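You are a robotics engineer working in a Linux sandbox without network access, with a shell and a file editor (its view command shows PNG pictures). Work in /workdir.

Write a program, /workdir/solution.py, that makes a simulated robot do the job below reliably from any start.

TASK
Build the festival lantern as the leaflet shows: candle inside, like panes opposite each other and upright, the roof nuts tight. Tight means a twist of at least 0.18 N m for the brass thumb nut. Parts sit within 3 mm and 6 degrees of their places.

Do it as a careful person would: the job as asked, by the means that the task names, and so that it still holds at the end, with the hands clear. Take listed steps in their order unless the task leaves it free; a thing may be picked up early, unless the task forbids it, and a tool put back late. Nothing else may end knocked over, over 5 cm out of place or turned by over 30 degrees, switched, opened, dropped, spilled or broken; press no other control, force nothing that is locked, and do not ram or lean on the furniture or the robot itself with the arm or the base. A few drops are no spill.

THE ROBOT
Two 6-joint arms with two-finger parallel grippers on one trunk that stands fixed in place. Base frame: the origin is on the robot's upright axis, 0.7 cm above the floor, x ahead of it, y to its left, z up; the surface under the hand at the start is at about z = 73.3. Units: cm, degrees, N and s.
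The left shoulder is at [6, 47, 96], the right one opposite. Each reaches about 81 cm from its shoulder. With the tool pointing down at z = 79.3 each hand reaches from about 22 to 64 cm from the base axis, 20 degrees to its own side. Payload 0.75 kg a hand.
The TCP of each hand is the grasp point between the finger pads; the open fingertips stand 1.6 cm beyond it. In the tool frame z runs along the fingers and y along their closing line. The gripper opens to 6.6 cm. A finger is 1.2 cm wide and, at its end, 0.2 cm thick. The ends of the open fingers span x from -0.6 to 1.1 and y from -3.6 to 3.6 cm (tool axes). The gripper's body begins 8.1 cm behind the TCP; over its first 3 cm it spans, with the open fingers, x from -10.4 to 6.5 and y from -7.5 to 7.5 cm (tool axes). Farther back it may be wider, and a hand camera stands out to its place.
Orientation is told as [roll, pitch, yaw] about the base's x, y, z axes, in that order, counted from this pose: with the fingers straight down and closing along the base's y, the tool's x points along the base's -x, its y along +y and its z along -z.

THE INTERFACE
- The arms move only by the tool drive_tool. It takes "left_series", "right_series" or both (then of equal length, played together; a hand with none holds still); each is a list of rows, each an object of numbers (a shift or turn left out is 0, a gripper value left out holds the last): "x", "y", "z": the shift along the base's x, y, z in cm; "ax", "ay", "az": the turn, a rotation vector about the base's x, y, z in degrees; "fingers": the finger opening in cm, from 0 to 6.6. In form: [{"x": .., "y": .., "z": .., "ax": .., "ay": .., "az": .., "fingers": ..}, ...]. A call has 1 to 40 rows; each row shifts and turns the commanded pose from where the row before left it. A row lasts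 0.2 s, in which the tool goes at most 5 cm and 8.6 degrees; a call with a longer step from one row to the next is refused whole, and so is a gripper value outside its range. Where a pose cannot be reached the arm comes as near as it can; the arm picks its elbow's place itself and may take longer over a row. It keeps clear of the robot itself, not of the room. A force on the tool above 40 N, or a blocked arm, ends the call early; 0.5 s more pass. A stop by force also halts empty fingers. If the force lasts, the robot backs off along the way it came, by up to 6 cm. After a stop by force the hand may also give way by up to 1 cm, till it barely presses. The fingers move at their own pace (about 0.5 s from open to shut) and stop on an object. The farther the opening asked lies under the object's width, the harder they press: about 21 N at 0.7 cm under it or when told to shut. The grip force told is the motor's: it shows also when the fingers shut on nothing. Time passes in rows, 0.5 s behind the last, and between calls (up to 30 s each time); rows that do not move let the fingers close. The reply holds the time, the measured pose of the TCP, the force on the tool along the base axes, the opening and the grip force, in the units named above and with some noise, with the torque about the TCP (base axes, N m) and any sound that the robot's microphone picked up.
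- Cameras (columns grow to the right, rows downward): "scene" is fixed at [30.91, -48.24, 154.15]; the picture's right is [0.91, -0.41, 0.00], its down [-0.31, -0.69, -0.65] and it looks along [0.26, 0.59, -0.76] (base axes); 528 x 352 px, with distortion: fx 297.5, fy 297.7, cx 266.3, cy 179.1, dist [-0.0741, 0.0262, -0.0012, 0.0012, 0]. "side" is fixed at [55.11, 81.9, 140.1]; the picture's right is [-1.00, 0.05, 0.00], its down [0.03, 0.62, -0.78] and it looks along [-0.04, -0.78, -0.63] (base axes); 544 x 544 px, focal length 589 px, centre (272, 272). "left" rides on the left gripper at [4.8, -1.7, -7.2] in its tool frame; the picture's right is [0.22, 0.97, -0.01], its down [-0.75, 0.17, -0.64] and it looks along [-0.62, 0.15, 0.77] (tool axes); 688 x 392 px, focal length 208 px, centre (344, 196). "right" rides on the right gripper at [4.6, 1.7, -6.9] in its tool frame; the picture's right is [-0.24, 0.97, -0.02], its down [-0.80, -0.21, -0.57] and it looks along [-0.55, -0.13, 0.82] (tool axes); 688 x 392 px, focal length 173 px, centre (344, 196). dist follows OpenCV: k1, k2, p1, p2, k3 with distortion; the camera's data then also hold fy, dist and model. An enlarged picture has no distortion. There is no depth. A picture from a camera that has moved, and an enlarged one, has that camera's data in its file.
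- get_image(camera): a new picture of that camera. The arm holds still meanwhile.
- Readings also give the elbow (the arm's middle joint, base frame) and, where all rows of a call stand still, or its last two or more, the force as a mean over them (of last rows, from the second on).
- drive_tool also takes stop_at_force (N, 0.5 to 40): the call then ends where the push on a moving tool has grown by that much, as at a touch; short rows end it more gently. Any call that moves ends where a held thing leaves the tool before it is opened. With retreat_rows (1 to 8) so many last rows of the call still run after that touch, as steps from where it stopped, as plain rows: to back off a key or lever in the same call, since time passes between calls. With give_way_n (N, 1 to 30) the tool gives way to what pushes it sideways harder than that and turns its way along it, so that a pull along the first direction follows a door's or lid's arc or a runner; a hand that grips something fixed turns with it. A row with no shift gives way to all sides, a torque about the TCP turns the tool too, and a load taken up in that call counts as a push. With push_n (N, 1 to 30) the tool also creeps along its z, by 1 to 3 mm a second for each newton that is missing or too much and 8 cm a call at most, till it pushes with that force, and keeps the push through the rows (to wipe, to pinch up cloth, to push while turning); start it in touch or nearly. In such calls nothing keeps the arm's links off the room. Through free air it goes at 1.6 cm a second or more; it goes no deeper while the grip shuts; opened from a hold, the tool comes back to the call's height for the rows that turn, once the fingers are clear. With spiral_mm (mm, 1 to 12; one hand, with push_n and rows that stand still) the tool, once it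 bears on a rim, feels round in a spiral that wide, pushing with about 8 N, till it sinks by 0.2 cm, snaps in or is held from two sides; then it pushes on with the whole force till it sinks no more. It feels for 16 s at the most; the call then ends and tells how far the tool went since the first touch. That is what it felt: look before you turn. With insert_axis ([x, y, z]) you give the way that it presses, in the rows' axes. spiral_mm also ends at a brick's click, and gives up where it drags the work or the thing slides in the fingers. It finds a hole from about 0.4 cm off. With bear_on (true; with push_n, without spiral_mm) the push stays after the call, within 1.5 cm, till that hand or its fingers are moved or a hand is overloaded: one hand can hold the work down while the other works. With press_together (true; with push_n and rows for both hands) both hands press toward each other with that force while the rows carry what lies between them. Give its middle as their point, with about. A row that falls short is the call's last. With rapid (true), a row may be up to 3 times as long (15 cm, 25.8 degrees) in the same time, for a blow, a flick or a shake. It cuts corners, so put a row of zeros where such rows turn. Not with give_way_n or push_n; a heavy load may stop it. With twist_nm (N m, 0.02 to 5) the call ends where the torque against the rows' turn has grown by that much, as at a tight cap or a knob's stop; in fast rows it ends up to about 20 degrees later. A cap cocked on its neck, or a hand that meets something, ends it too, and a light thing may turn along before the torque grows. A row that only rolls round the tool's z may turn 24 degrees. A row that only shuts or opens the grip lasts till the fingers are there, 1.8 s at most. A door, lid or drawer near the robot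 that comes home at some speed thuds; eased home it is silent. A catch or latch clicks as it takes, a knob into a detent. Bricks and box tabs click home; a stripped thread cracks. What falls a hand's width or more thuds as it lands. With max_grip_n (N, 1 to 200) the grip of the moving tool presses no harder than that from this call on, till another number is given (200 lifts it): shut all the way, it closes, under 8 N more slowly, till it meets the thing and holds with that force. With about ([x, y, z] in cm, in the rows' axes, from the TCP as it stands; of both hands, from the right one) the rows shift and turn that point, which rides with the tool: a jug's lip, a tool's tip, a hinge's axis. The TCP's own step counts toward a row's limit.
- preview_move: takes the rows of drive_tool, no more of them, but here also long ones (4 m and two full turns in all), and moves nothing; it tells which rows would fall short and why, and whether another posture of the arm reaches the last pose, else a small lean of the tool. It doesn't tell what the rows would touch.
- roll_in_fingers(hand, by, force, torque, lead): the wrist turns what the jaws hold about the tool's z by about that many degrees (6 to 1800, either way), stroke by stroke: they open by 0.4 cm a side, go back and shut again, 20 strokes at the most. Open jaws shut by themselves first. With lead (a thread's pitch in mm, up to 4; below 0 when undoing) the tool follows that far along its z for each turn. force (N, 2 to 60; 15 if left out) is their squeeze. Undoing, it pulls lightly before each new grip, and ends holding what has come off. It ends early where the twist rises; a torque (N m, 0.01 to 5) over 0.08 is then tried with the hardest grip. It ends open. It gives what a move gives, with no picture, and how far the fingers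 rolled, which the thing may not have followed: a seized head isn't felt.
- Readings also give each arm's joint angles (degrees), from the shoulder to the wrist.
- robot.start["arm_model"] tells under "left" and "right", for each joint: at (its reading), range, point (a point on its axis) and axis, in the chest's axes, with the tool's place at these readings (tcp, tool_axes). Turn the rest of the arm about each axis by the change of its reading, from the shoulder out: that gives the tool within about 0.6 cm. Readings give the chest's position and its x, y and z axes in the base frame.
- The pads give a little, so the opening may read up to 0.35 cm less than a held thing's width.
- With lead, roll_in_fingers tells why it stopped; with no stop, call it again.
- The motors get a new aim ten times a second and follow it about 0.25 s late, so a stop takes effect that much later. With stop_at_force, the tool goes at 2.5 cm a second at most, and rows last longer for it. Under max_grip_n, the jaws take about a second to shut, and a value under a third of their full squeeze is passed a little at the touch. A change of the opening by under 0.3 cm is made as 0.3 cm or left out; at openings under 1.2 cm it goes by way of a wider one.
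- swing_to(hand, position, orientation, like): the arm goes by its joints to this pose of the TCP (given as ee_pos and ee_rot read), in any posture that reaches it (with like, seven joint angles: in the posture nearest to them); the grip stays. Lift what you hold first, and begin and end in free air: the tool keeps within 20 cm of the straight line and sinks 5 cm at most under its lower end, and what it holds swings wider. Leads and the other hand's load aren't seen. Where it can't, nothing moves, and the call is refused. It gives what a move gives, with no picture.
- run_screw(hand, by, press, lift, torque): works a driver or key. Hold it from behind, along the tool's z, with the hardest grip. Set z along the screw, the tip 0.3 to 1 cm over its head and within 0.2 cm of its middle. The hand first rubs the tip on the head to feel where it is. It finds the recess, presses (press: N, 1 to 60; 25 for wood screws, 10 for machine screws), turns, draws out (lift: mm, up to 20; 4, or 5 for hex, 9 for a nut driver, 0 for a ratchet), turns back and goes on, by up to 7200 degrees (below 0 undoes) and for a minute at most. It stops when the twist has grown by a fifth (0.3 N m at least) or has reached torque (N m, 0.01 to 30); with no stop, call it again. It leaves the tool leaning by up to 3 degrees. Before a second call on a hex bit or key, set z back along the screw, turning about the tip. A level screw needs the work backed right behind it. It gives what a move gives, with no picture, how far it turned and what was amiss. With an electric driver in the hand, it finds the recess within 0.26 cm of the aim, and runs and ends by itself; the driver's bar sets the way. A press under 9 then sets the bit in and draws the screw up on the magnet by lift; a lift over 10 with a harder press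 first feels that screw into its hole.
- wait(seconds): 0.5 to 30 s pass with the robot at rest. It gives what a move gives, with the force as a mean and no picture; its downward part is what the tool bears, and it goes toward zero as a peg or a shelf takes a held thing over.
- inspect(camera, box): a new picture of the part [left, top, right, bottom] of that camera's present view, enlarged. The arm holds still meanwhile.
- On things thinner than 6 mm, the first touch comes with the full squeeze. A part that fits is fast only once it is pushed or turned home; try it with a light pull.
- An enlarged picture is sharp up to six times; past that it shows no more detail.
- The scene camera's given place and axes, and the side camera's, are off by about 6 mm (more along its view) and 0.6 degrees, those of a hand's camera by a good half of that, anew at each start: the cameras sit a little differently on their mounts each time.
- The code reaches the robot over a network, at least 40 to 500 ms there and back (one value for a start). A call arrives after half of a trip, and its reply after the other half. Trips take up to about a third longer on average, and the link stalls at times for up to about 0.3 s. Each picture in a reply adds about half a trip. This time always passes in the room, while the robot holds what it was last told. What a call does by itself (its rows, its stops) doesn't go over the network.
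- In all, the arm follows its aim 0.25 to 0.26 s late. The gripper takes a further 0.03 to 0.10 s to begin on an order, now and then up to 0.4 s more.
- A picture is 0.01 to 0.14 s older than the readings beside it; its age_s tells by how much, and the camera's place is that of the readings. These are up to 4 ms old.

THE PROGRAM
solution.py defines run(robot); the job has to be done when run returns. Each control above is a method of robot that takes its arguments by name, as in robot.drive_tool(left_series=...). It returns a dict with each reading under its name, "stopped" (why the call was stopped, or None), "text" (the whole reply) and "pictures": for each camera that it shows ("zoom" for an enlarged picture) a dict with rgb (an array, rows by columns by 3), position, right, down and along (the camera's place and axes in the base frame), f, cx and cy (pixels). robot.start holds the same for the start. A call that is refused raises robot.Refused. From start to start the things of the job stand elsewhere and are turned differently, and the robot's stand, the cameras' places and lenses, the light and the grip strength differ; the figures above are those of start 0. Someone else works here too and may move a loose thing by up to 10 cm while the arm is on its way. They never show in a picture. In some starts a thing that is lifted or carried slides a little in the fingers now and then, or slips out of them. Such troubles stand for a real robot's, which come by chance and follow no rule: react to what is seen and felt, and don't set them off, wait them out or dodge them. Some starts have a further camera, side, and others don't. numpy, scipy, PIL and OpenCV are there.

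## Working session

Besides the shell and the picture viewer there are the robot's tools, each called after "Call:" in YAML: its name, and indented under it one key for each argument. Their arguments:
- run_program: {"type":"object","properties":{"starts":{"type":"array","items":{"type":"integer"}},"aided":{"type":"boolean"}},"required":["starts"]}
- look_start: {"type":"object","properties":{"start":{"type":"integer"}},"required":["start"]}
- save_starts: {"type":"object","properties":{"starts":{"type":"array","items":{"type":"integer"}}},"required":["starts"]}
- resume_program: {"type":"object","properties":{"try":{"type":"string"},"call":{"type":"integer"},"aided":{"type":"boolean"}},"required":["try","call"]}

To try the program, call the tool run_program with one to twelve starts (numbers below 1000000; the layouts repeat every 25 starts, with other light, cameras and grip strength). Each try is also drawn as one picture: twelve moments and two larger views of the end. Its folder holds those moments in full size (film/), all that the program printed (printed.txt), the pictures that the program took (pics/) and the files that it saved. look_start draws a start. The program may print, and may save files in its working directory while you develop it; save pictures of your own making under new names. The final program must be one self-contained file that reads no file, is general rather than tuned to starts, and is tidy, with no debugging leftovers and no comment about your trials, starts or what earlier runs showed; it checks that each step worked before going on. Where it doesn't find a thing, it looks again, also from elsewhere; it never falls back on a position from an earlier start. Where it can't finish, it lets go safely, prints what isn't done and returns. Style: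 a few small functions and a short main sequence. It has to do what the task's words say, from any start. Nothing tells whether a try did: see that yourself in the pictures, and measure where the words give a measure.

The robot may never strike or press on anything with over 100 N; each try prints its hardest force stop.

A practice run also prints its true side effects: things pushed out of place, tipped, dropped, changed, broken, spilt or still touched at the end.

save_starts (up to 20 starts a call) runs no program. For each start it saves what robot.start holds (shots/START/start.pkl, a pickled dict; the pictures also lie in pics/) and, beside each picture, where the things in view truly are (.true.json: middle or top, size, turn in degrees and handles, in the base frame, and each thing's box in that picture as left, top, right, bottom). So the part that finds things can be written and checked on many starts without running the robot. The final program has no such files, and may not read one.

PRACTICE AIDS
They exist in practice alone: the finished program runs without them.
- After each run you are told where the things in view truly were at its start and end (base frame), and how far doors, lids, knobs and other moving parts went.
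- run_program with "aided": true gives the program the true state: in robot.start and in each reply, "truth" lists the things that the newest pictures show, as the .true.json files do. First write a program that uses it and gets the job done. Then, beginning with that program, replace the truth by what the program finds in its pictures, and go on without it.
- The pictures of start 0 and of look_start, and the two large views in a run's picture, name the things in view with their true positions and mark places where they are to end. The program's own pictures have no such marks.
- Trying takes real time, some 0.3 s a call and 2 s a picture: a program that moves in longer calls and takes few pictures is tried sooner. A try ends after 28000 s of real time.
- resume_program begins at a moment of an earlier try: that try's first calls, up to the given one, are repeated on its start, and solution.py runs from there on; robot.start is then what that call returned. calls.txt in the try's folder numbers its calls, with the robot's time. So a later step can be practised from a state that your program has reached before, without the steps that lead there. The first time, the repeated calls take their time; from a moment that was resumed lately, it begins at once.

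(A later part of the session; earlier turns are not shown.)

View /workdir/runs/064_start117/film.png

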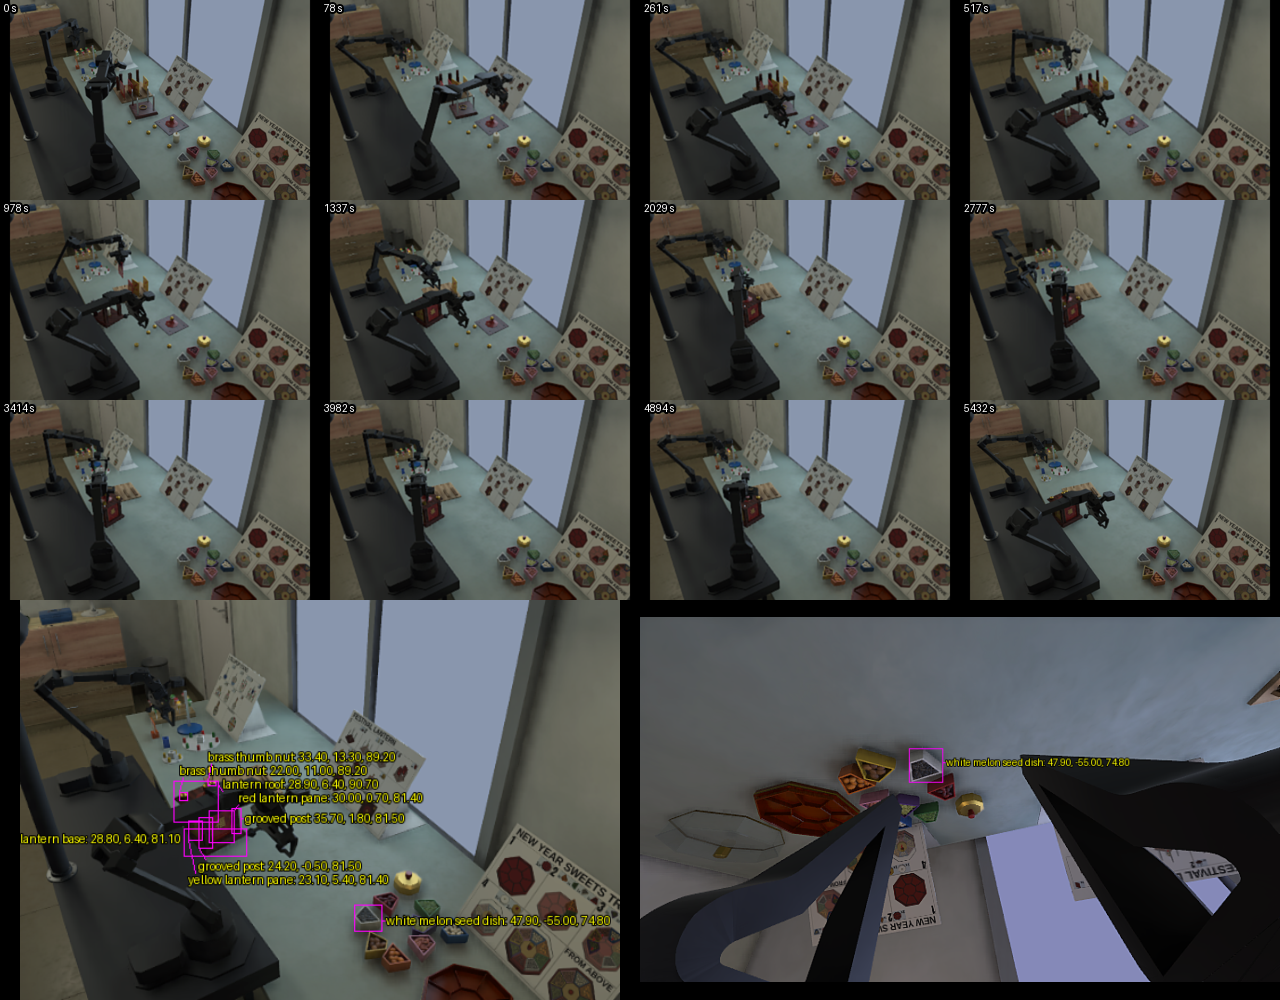

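```bash
cd /workdir && grep -n swing_to runs/064_start117/calls.txt; wc -l runs/064_start117/calls.txt; ls runs/064_start117/pics | grep png | sort -n | sed 's/.png//' | tr '\n' ' ' | sed 's/_zoom/z/g; s/_left/L/g; s/_right/R/g'
```

```text
1:1 0.8 s swing_to
2:2 1.7 s swing_to
87:87 197.7 s swing_to
2935 runs/064_start117/calls.txt
000L 000R 000_scene 000_side 010L 013L 016L 018L 021L 023L 026L 028L 031L 033L 036L 038L 041L 043L 046L 048R 051R 054R 056R 059R 061R 064R 066R 069R 071R 074R 076R 079R 081R 084R 090z 094z 097z 117L 119L 122L 124L 126L 128L 131L 133L 135L 137L 140L 142L 144L 146L 149L 151R 153R 155R 158R 160R 162R 164R 166R 169R 171R 173R 175R 177R 180R 182R 186z 190z 192z 233z 235z 237z 239z 243z 246z 248z 263z 264z 266z 267z 278z 279z 281z 282z 287z 290z 292z 307z 308z 310z 311z 345z 346z 348z 349z 353z 356z 358z 373z 374z 376z 377z 411z 412z 414z 415z 419z 422z 425z 439z 440z 442z 443z 474z 475z 477z 478z 482z 485z 487z 502z 503z 505z 506z 531z 532z 534z 535z 539z 542z 544z 559z 560z 562z 563z 586z 587z 589z 590z 594z 597z 599z 614z 615z 617z 618z 640z 641z 644z 645z 649z 652z 654z 668z 669z 672z 673z 695z 696z 698z 699z 703z 707z 709L 731L 733L 735L 737L 739L 741L 743L 746L 748L 750L 752L 754L 756L 758L 760L 762R 764R 766R 768R 770R 772R 774R 776R 778R 780R 782R 785R 787R 789R 791R 794z 798z 800z 814z 815z 817z 818z 841z 842z 844z 845z 849z 852z 854z 869z 870z 872z 873z 882z 883z 885z 886z 898z 899z 901z 902z 905z 908z 910z 925z 927z 928R 929z 946z 948z 950z 1038z 1039z 1041z 1042z 1046z 1049z 1051z 1067z 1069z 1070R 1071z 1089z 1091z 1093z 1178z 1179z 1181z 1182z 1186z 1189z 1191z 1206z 1208z 1209R 1210z 1227z 1229z 1231z 1321z 1322z 1324z 1325z 1329z 1332z 1334z 1348z 1350z 1351R 1352z 1391z 1393z 1394R 1395z 1430z 1432z 1433R 1434z 1469z 1471z 1472R 1473z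 1509z 1511z 1512R 1513z 1549z 1551z 1552R 1553z 1591z 1593z 1594R 1595z 1632z 1634z 1635R 1636z 1676L 1678L 1680L 1682L 1684L 1686L 1688L 1690L 1692L 1694L 1696L 1698L 1700L 1702L 1704L 1710z 1712z 1713R 1714z 1750z 1752z 1753R 1754z 1794z 1796z 1797R 1798z 1835z 1837z 1838R 1839z 1872z 1874z 1875R 1876z 1915z 1917z 1918R 1919z 1957z 1959z 1960R 1961z 1995z 1997z 1998R 1999z 2042L 2044L 2046L 2048L 2050L 2052L 2054L 2056L 2058L 2060L 2062L 2064L 2066L 2068L 2070L 2076z 2078z 2079R 2080z 2116z 2118z 2119R 2120z 2156z 2158z 2159R 2160z 2195z 2197z 2198R 2199z 2234z 2236z 2237R 2238z 2274z 2276z 2277R 2278z 2313z 2315z 2316R 2317z 2355z 2357z 2358R 2359z 2400L 2402L 2404L 2406L 2408L 2410L 2412L 2414L 2416L 2418L 2421L 2423L 2425L 2427L 2429L 2435z 2437z 2438R 2439z 2482z 2484z 2485R 2486z 2517z 2519z 2520R 2521z 2554z 2556z 2557R 2558z 2584z 2586z 2587R 2588z 2614z 2616z 2617R 2618z 2640z 2642z 2643R 2644z 2665z 2667z 2668R 2669z 2687L 2689L 2691L 2693L 2695L 2697L 2699L 2701L 2703L 2705L 2707L 2709L 2711L 2713L 2715L 2722z 2724z 2725R 2726z 2759z 2761z 2762R 2763z 2785z 2787z 2788R 2789z 2810z 2812z 2813R 2814z 2827z 2829z 2830R 2831z 2879z 2882z 2887L 2889L 2891L 2893L 2895L 2897L 2899L 2901L 2903L 2905L 2907L 2909L 2911L 2913L 2915L 2917R 2919R 2921R 2923R 2925R 2927R 2929R 2931R 2933R 2935R 2937R 2939R 2941R 2943R 2945R 2951L 2953L 2955L 2957L 2959L 2961L 2963L 2965L 2967L 2969L 2971L 2973L 2975L 2977L 2979L 2981R 2983R 2985R 2987R 2989R 2991R 2993R 2995R 2997R 2999R 3001R 3003R 3005R 3007R 3009R 3011z 3012z 3014z 3015z 
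```

```bash
cd /workdir && cat > /tmp/mont.py <<'E'
import sys,glob,cv2,numpy as np
run=sys.argv[1]; out=sys.argv[2]; cols=int(sys.argv[3]); ims=[]
for n in sys.argv[4:]:
    f=[g for g in glob.glob(f'/workdir/runs/{run}/pics/{int(n):03d}_*.png')][0]
    im=cv2.resize(cv2.imread(f),(620,354)); im=cv2.convertScaleAbs(im,alpha=130/np.percentile(im,70)); cv2.putText(im,n,(5,20),0,0.7,(0,255,255),2); ims.append(im)
while len(ims)%cols: ims.append(ims[0]*0)
cv2.imwrite(out,np.vstack([np.hstack(ims[i:i+cols]) for i in range(0,len(ims),cols)]))
E
python3 /tmp/mont.py 064_start117 /tmp/m1.png 3 246 248 263 264 266 267 279 282 307; python3 /tmp/mont.py 064_start117 /tmp/m2.png 3 1329 1332 1334 1348 1350 1352 1395 1434 1210; sed -n 225,262p runs/064_start117/calls.txt | tr '\n' ';'
```

```text
225 476.1 s inspect;226 476.3 s inspect;227 480.4 s drive_tool;228 480.6 s inspect;229 480.8 s inspect;230 483.7 s drive_tool;231 485.3 s drive_tool;232 486.8 s drive_tool;233 488.2 s drive_tool;234 489.9 s drive_tool;235 491.4 s drive_tool;236 493.0 s drive_tool;237 494.1 s drive_tool;238 496.2 s drive_tool;239 496.4 s inspect;240 496.6 s inspect;241 500.9 s drive_tool;242 501.1 s inspect;243 501.3 s inspect;244 504.7 s drive_tool;245 510.9 s drive_tool;246 516.8 s drive_tool;247 517.0 s inspect;248 518.9 s drive_tool;249 520.4 s drive_tool;250 520.5 s inspect;251 523.3 s drive_tool;252 523.4 s inspect;253 525.4 s drive_tool;254 527.0 s drive_tool;255 528.9 s drive_tool;256 530.5 s drive_tool;257 531.6 s drive_tool;258 533.5 s drive_tool;259 534.3 s drive_tool;260 537.6 s drive_tool;261 541.8 s drive_tool;262 543.3 s drive_tool;
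```

View /tmp/m1.png

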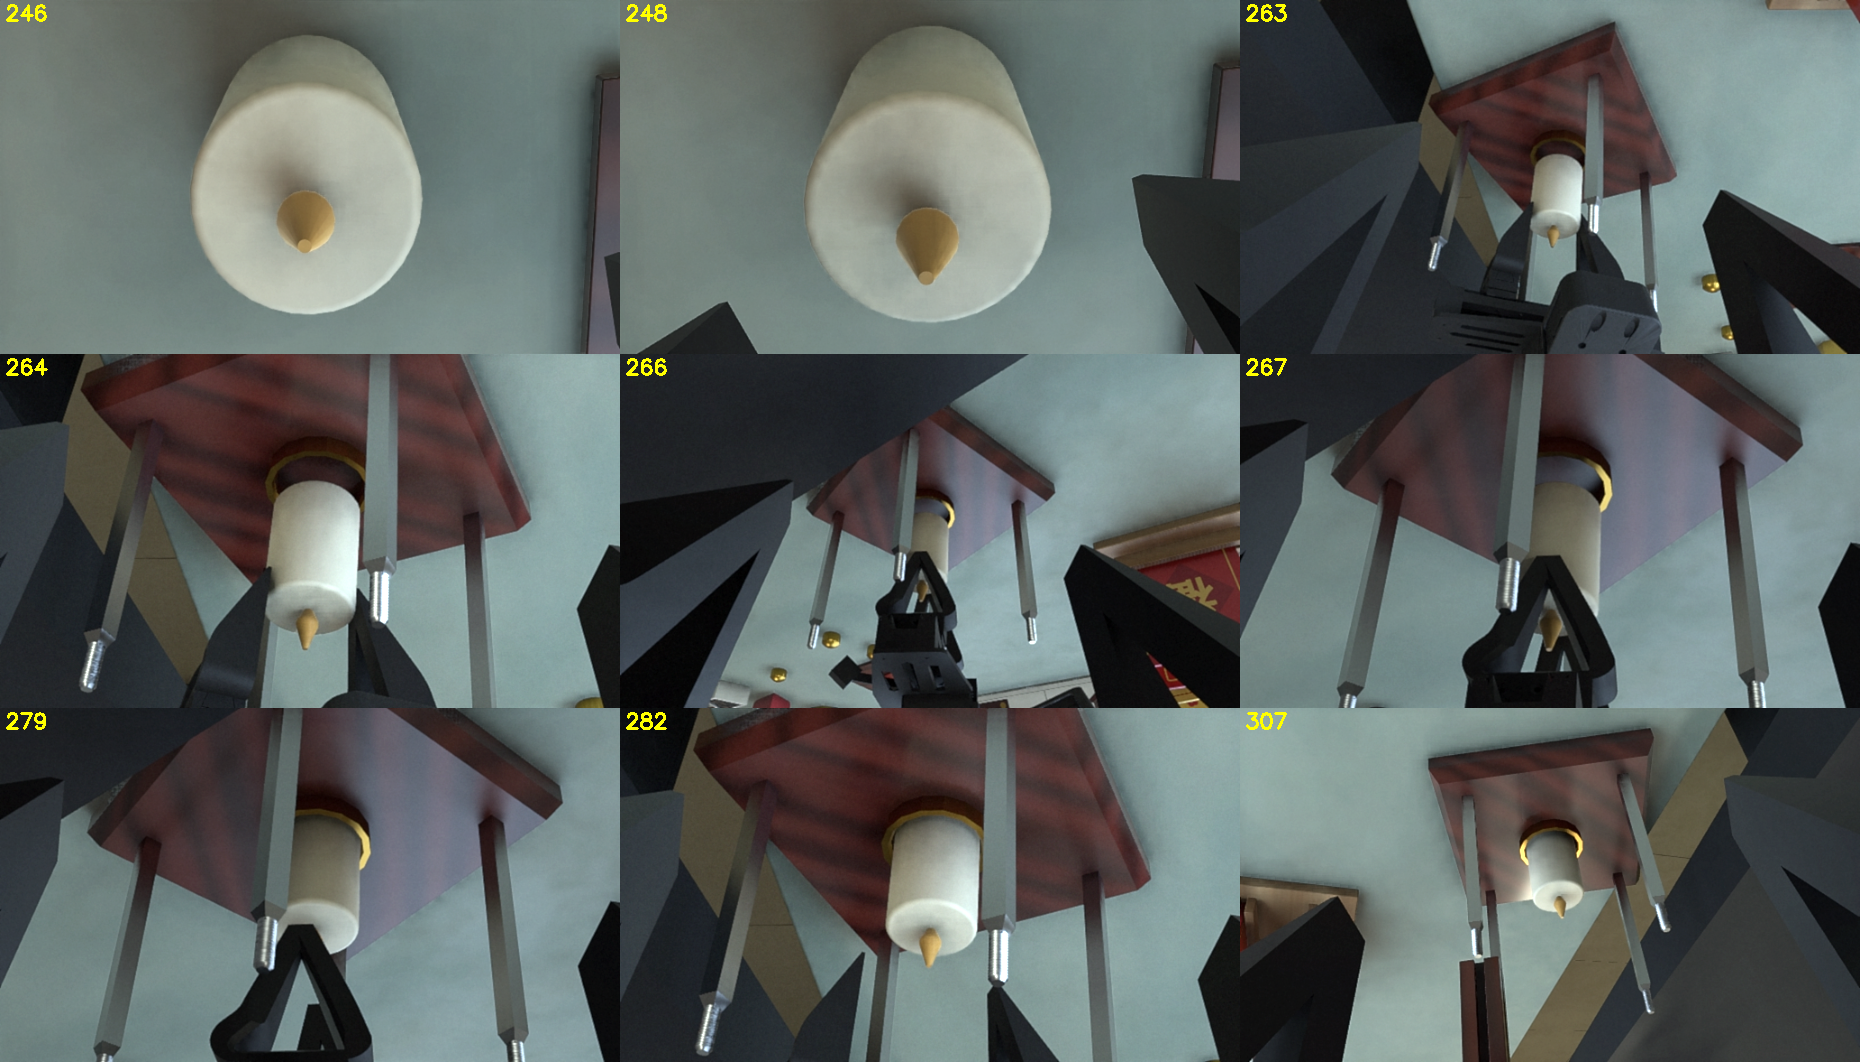

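View /tmp/m2.png

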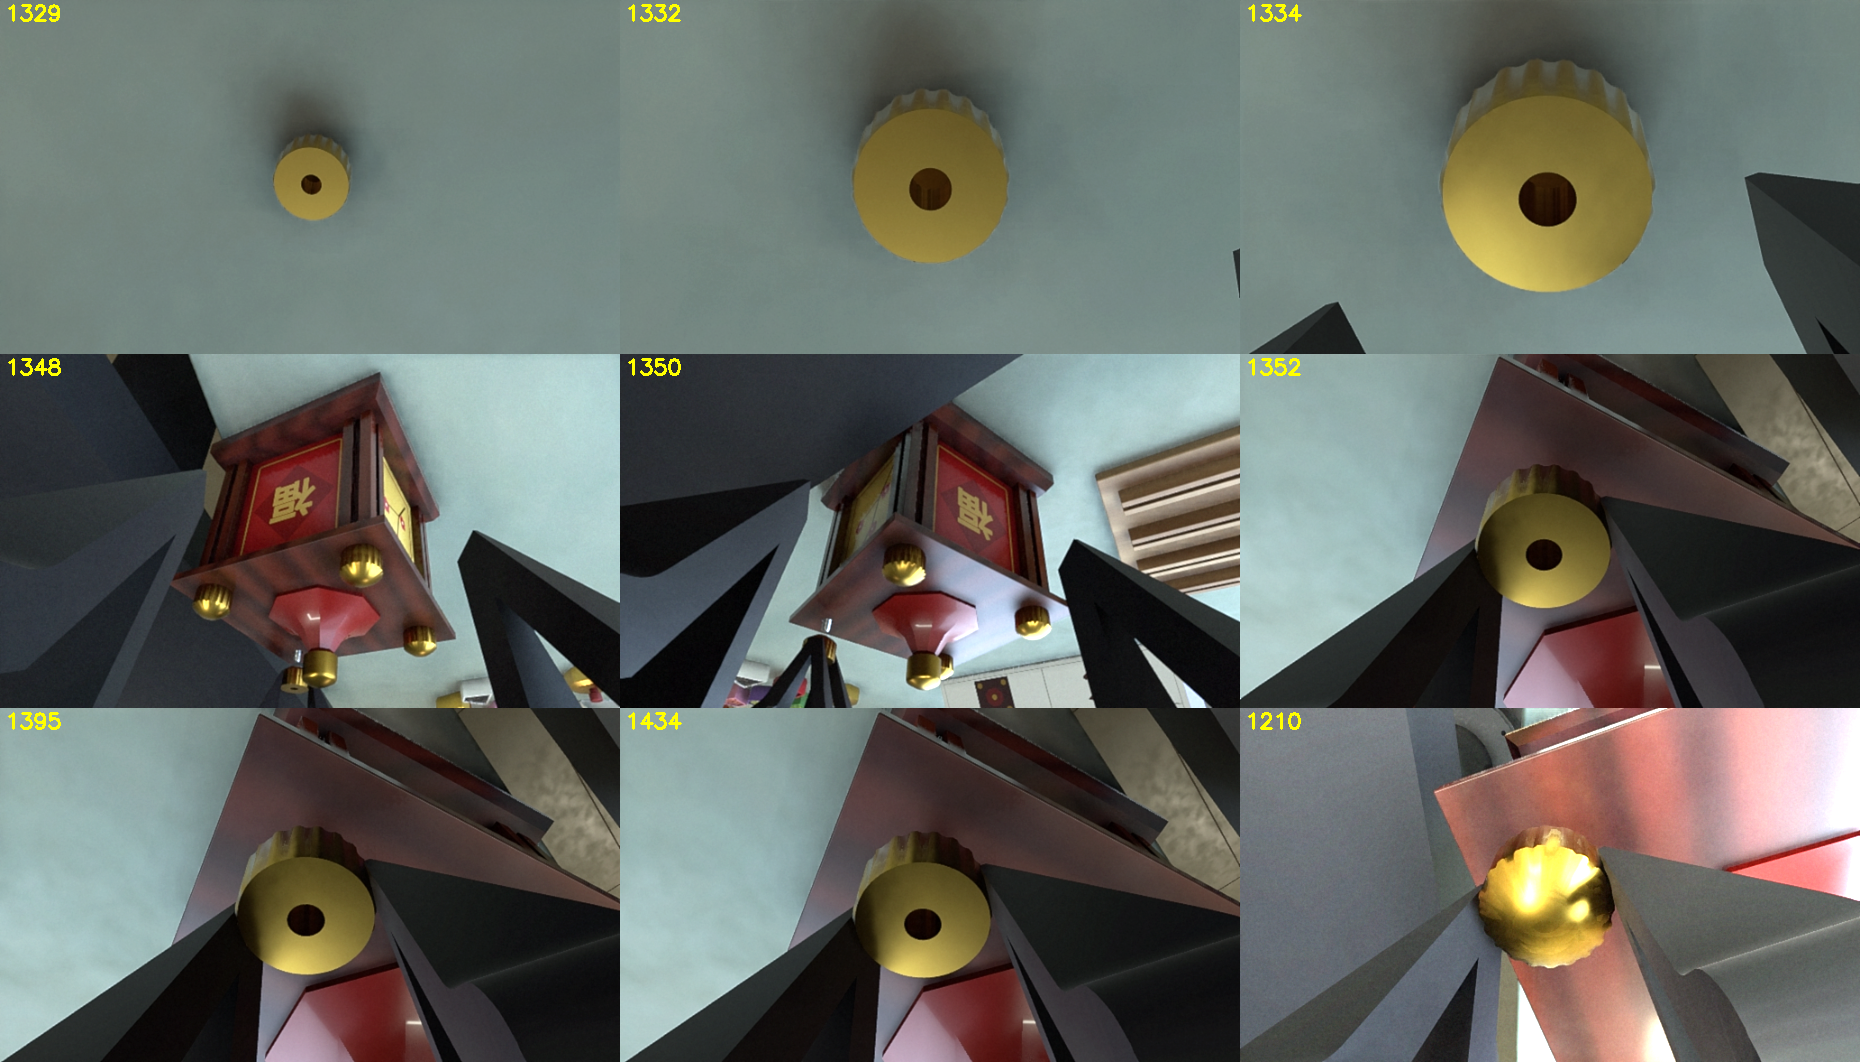

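```bash
cd /workdir && python3 /tmp/mont.py 064_start117 /tmp/m1.png 3 345 411 474 477 531 534 586 589 640 644 695 698; python3 /tmp/mont.py 064_start117 /tmp/m2.png 3 703 707 741 746 748 750 772 776 778 814 817 841; sed -n 640,665p runs/064_start117/calls.txt | tr '\n' ';'
```

```text
640 1243.2 s inspect;641 1247.4 s drive_tool;642 1247.5 s inspect;643 1247.7 s inspect;644 1255.6 s drive_tool;645 1257.3 s drive_tool;646 1265.3 s drive_tool;647 1265.5 s inspect;648 1267.4 s drive_tool;649 1269.9 s drive_tool;650 1270.0 s inspect;651 1272.8 s drive_tool;652 1272.9 s get_image;653 1275.0 s drive_tool;654 1276.6 s drive_tool;655 1278.3 s drive_tool;656 1279.7 s drive_tool;657 1280.8 s drive_tool;658 1282.4 s drive_tool;659 1284.1 s drive_tool;660 1285.8 s drive_tool;661 1287.4 s drive_tool;662 1289.1 s drive_tool;663 1290.7 s drive_tool;664 1292.4 s drive_tool;665 1294.0 s drive_tool;
```

View /tmp/m1.png

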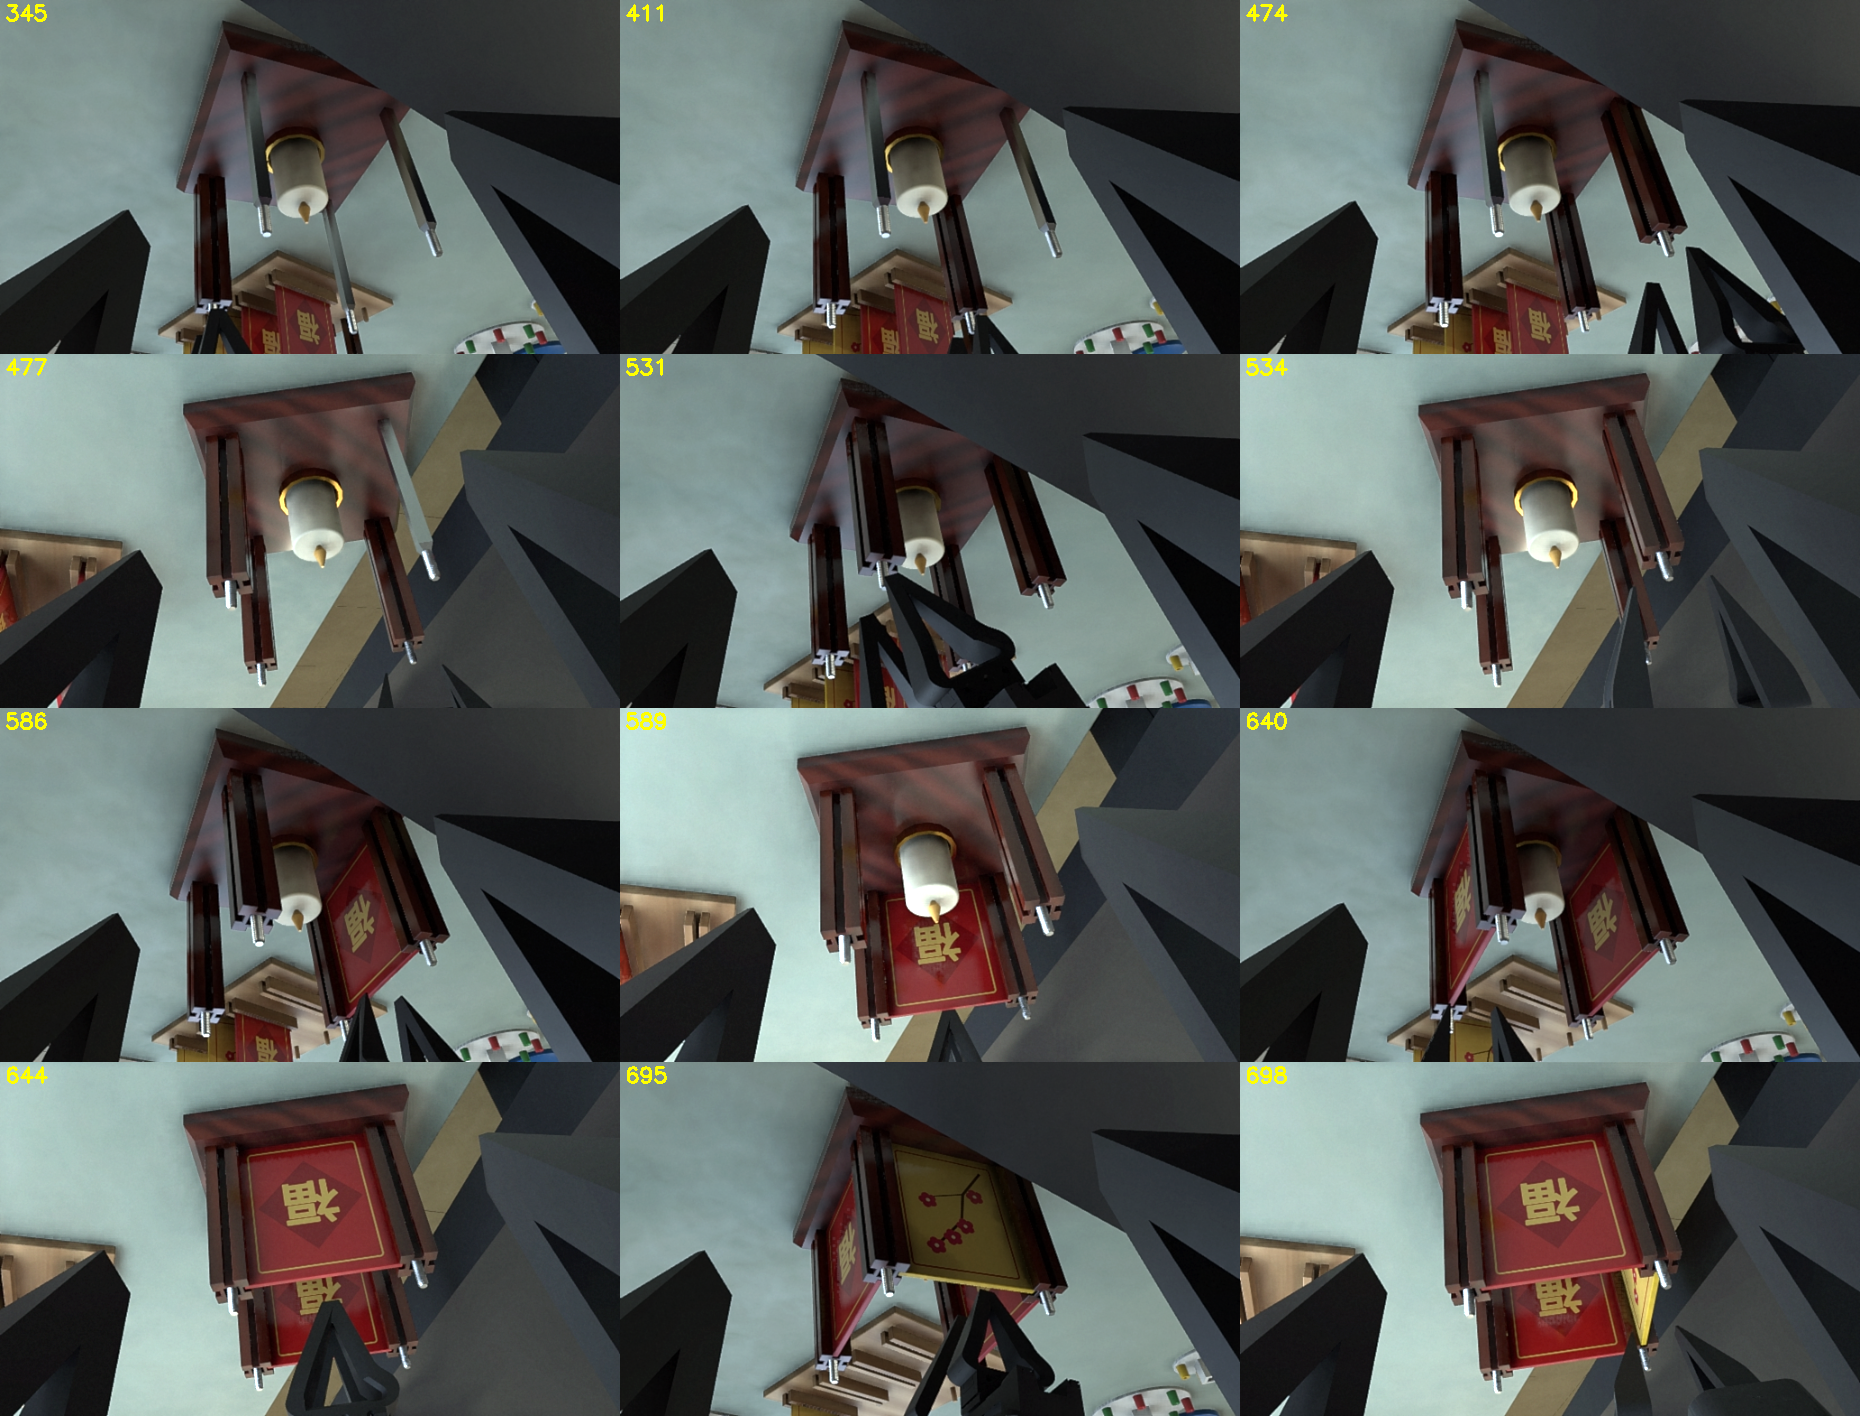

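View /tmp/m2.png

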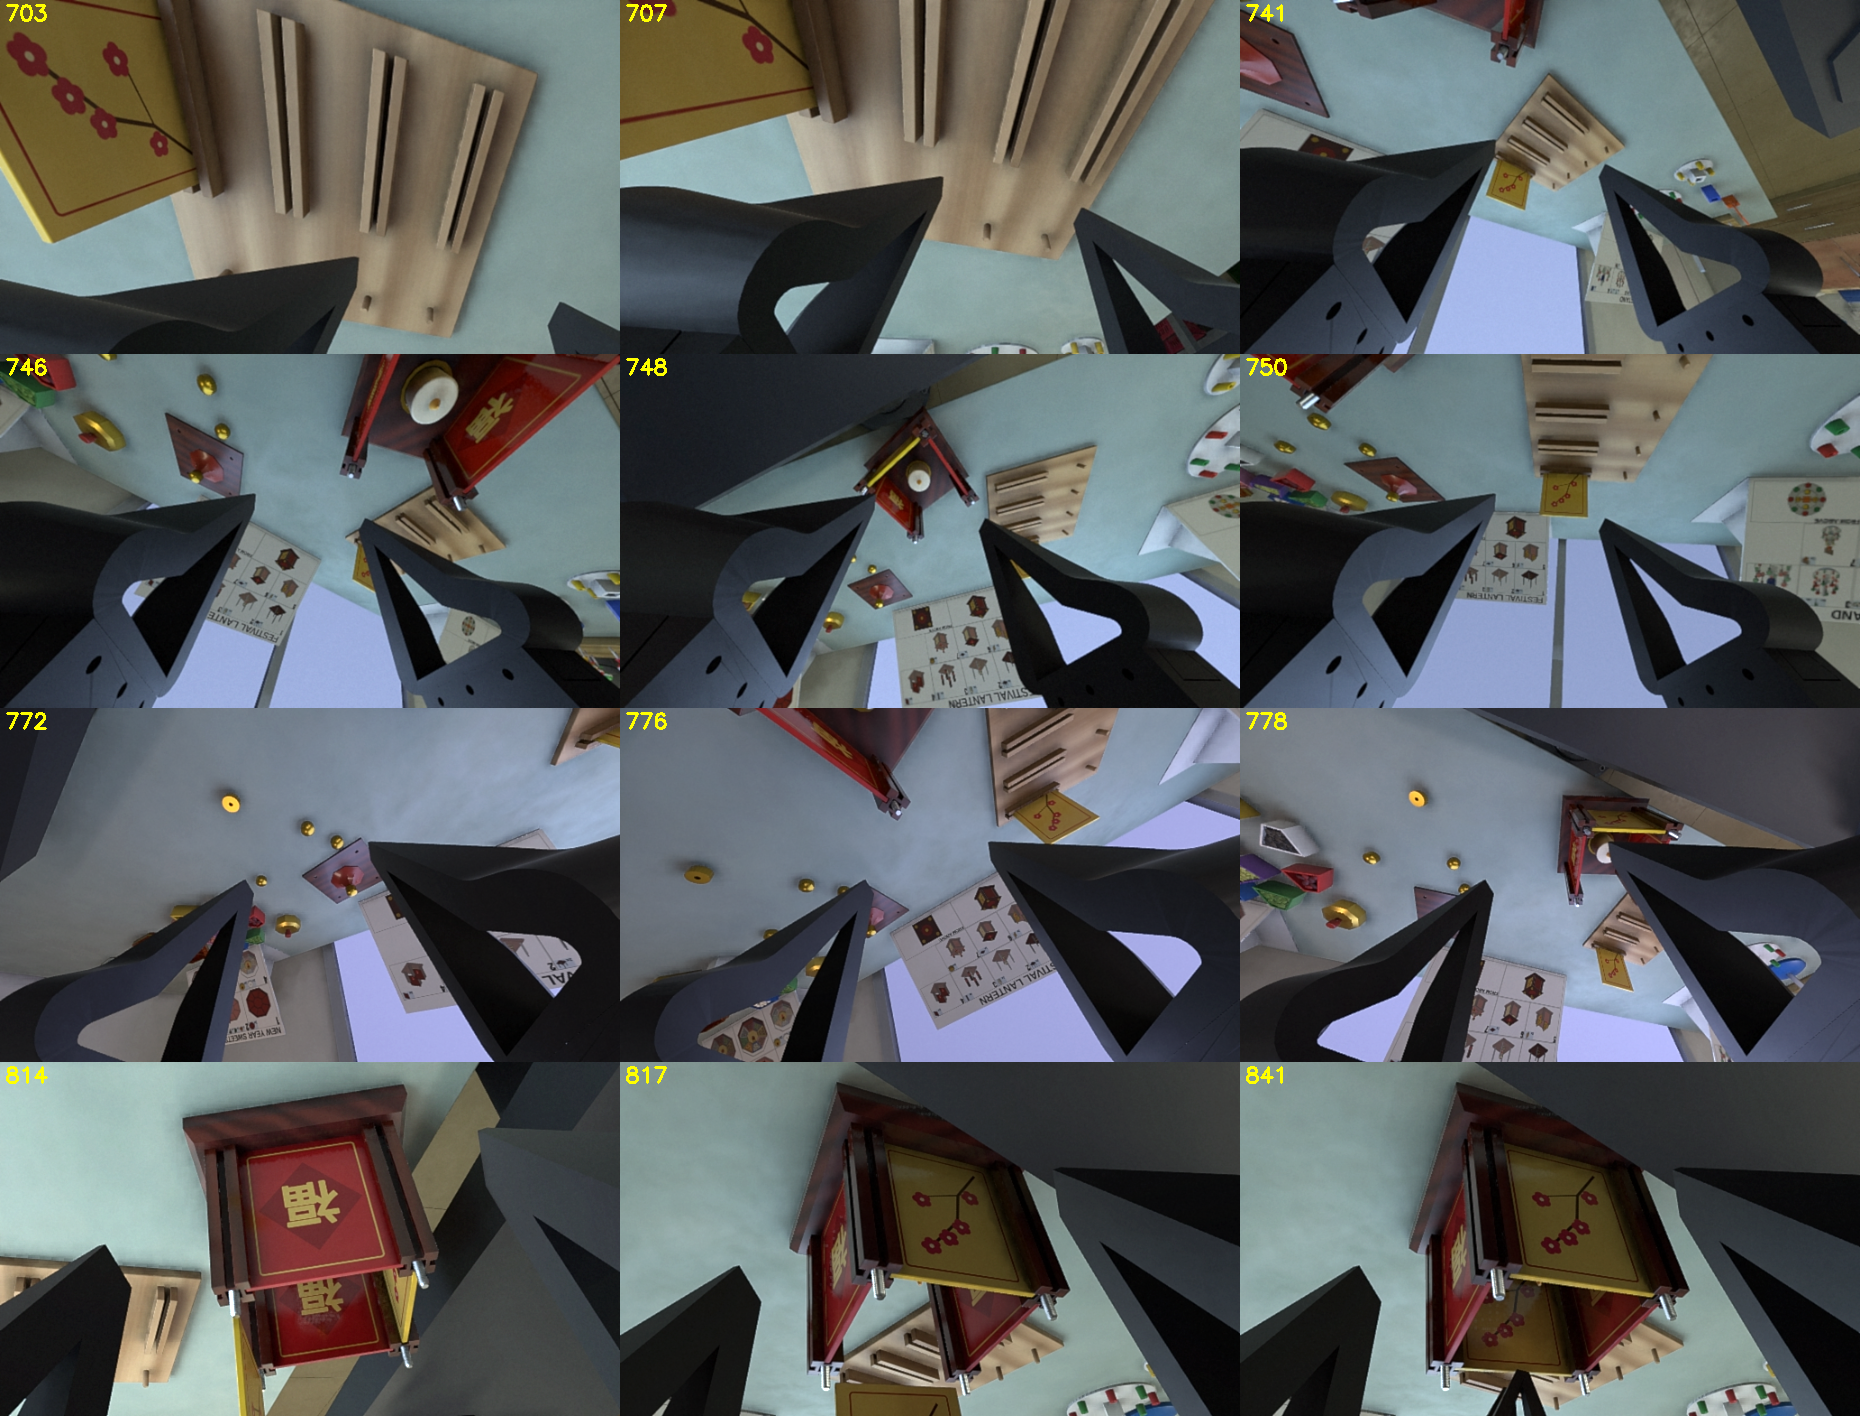

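```bash
cd /workdir && python3 /tmp/mont.py 064_start117 /tmp/m1.png 4 869 882 898 925 1038 1178 1321 1710 2076 2435 2554 2614 2665 2722 2785 2810 2827 2831 2882 3011 && python3 -c "
import cv2; im=cv2.imread('/tmp/m1.png'); cv2.imwrite('/tmp/m1.png',cv2.resize(im,None,fx=.75,fy=.75))"
```

```text
(no output)
```

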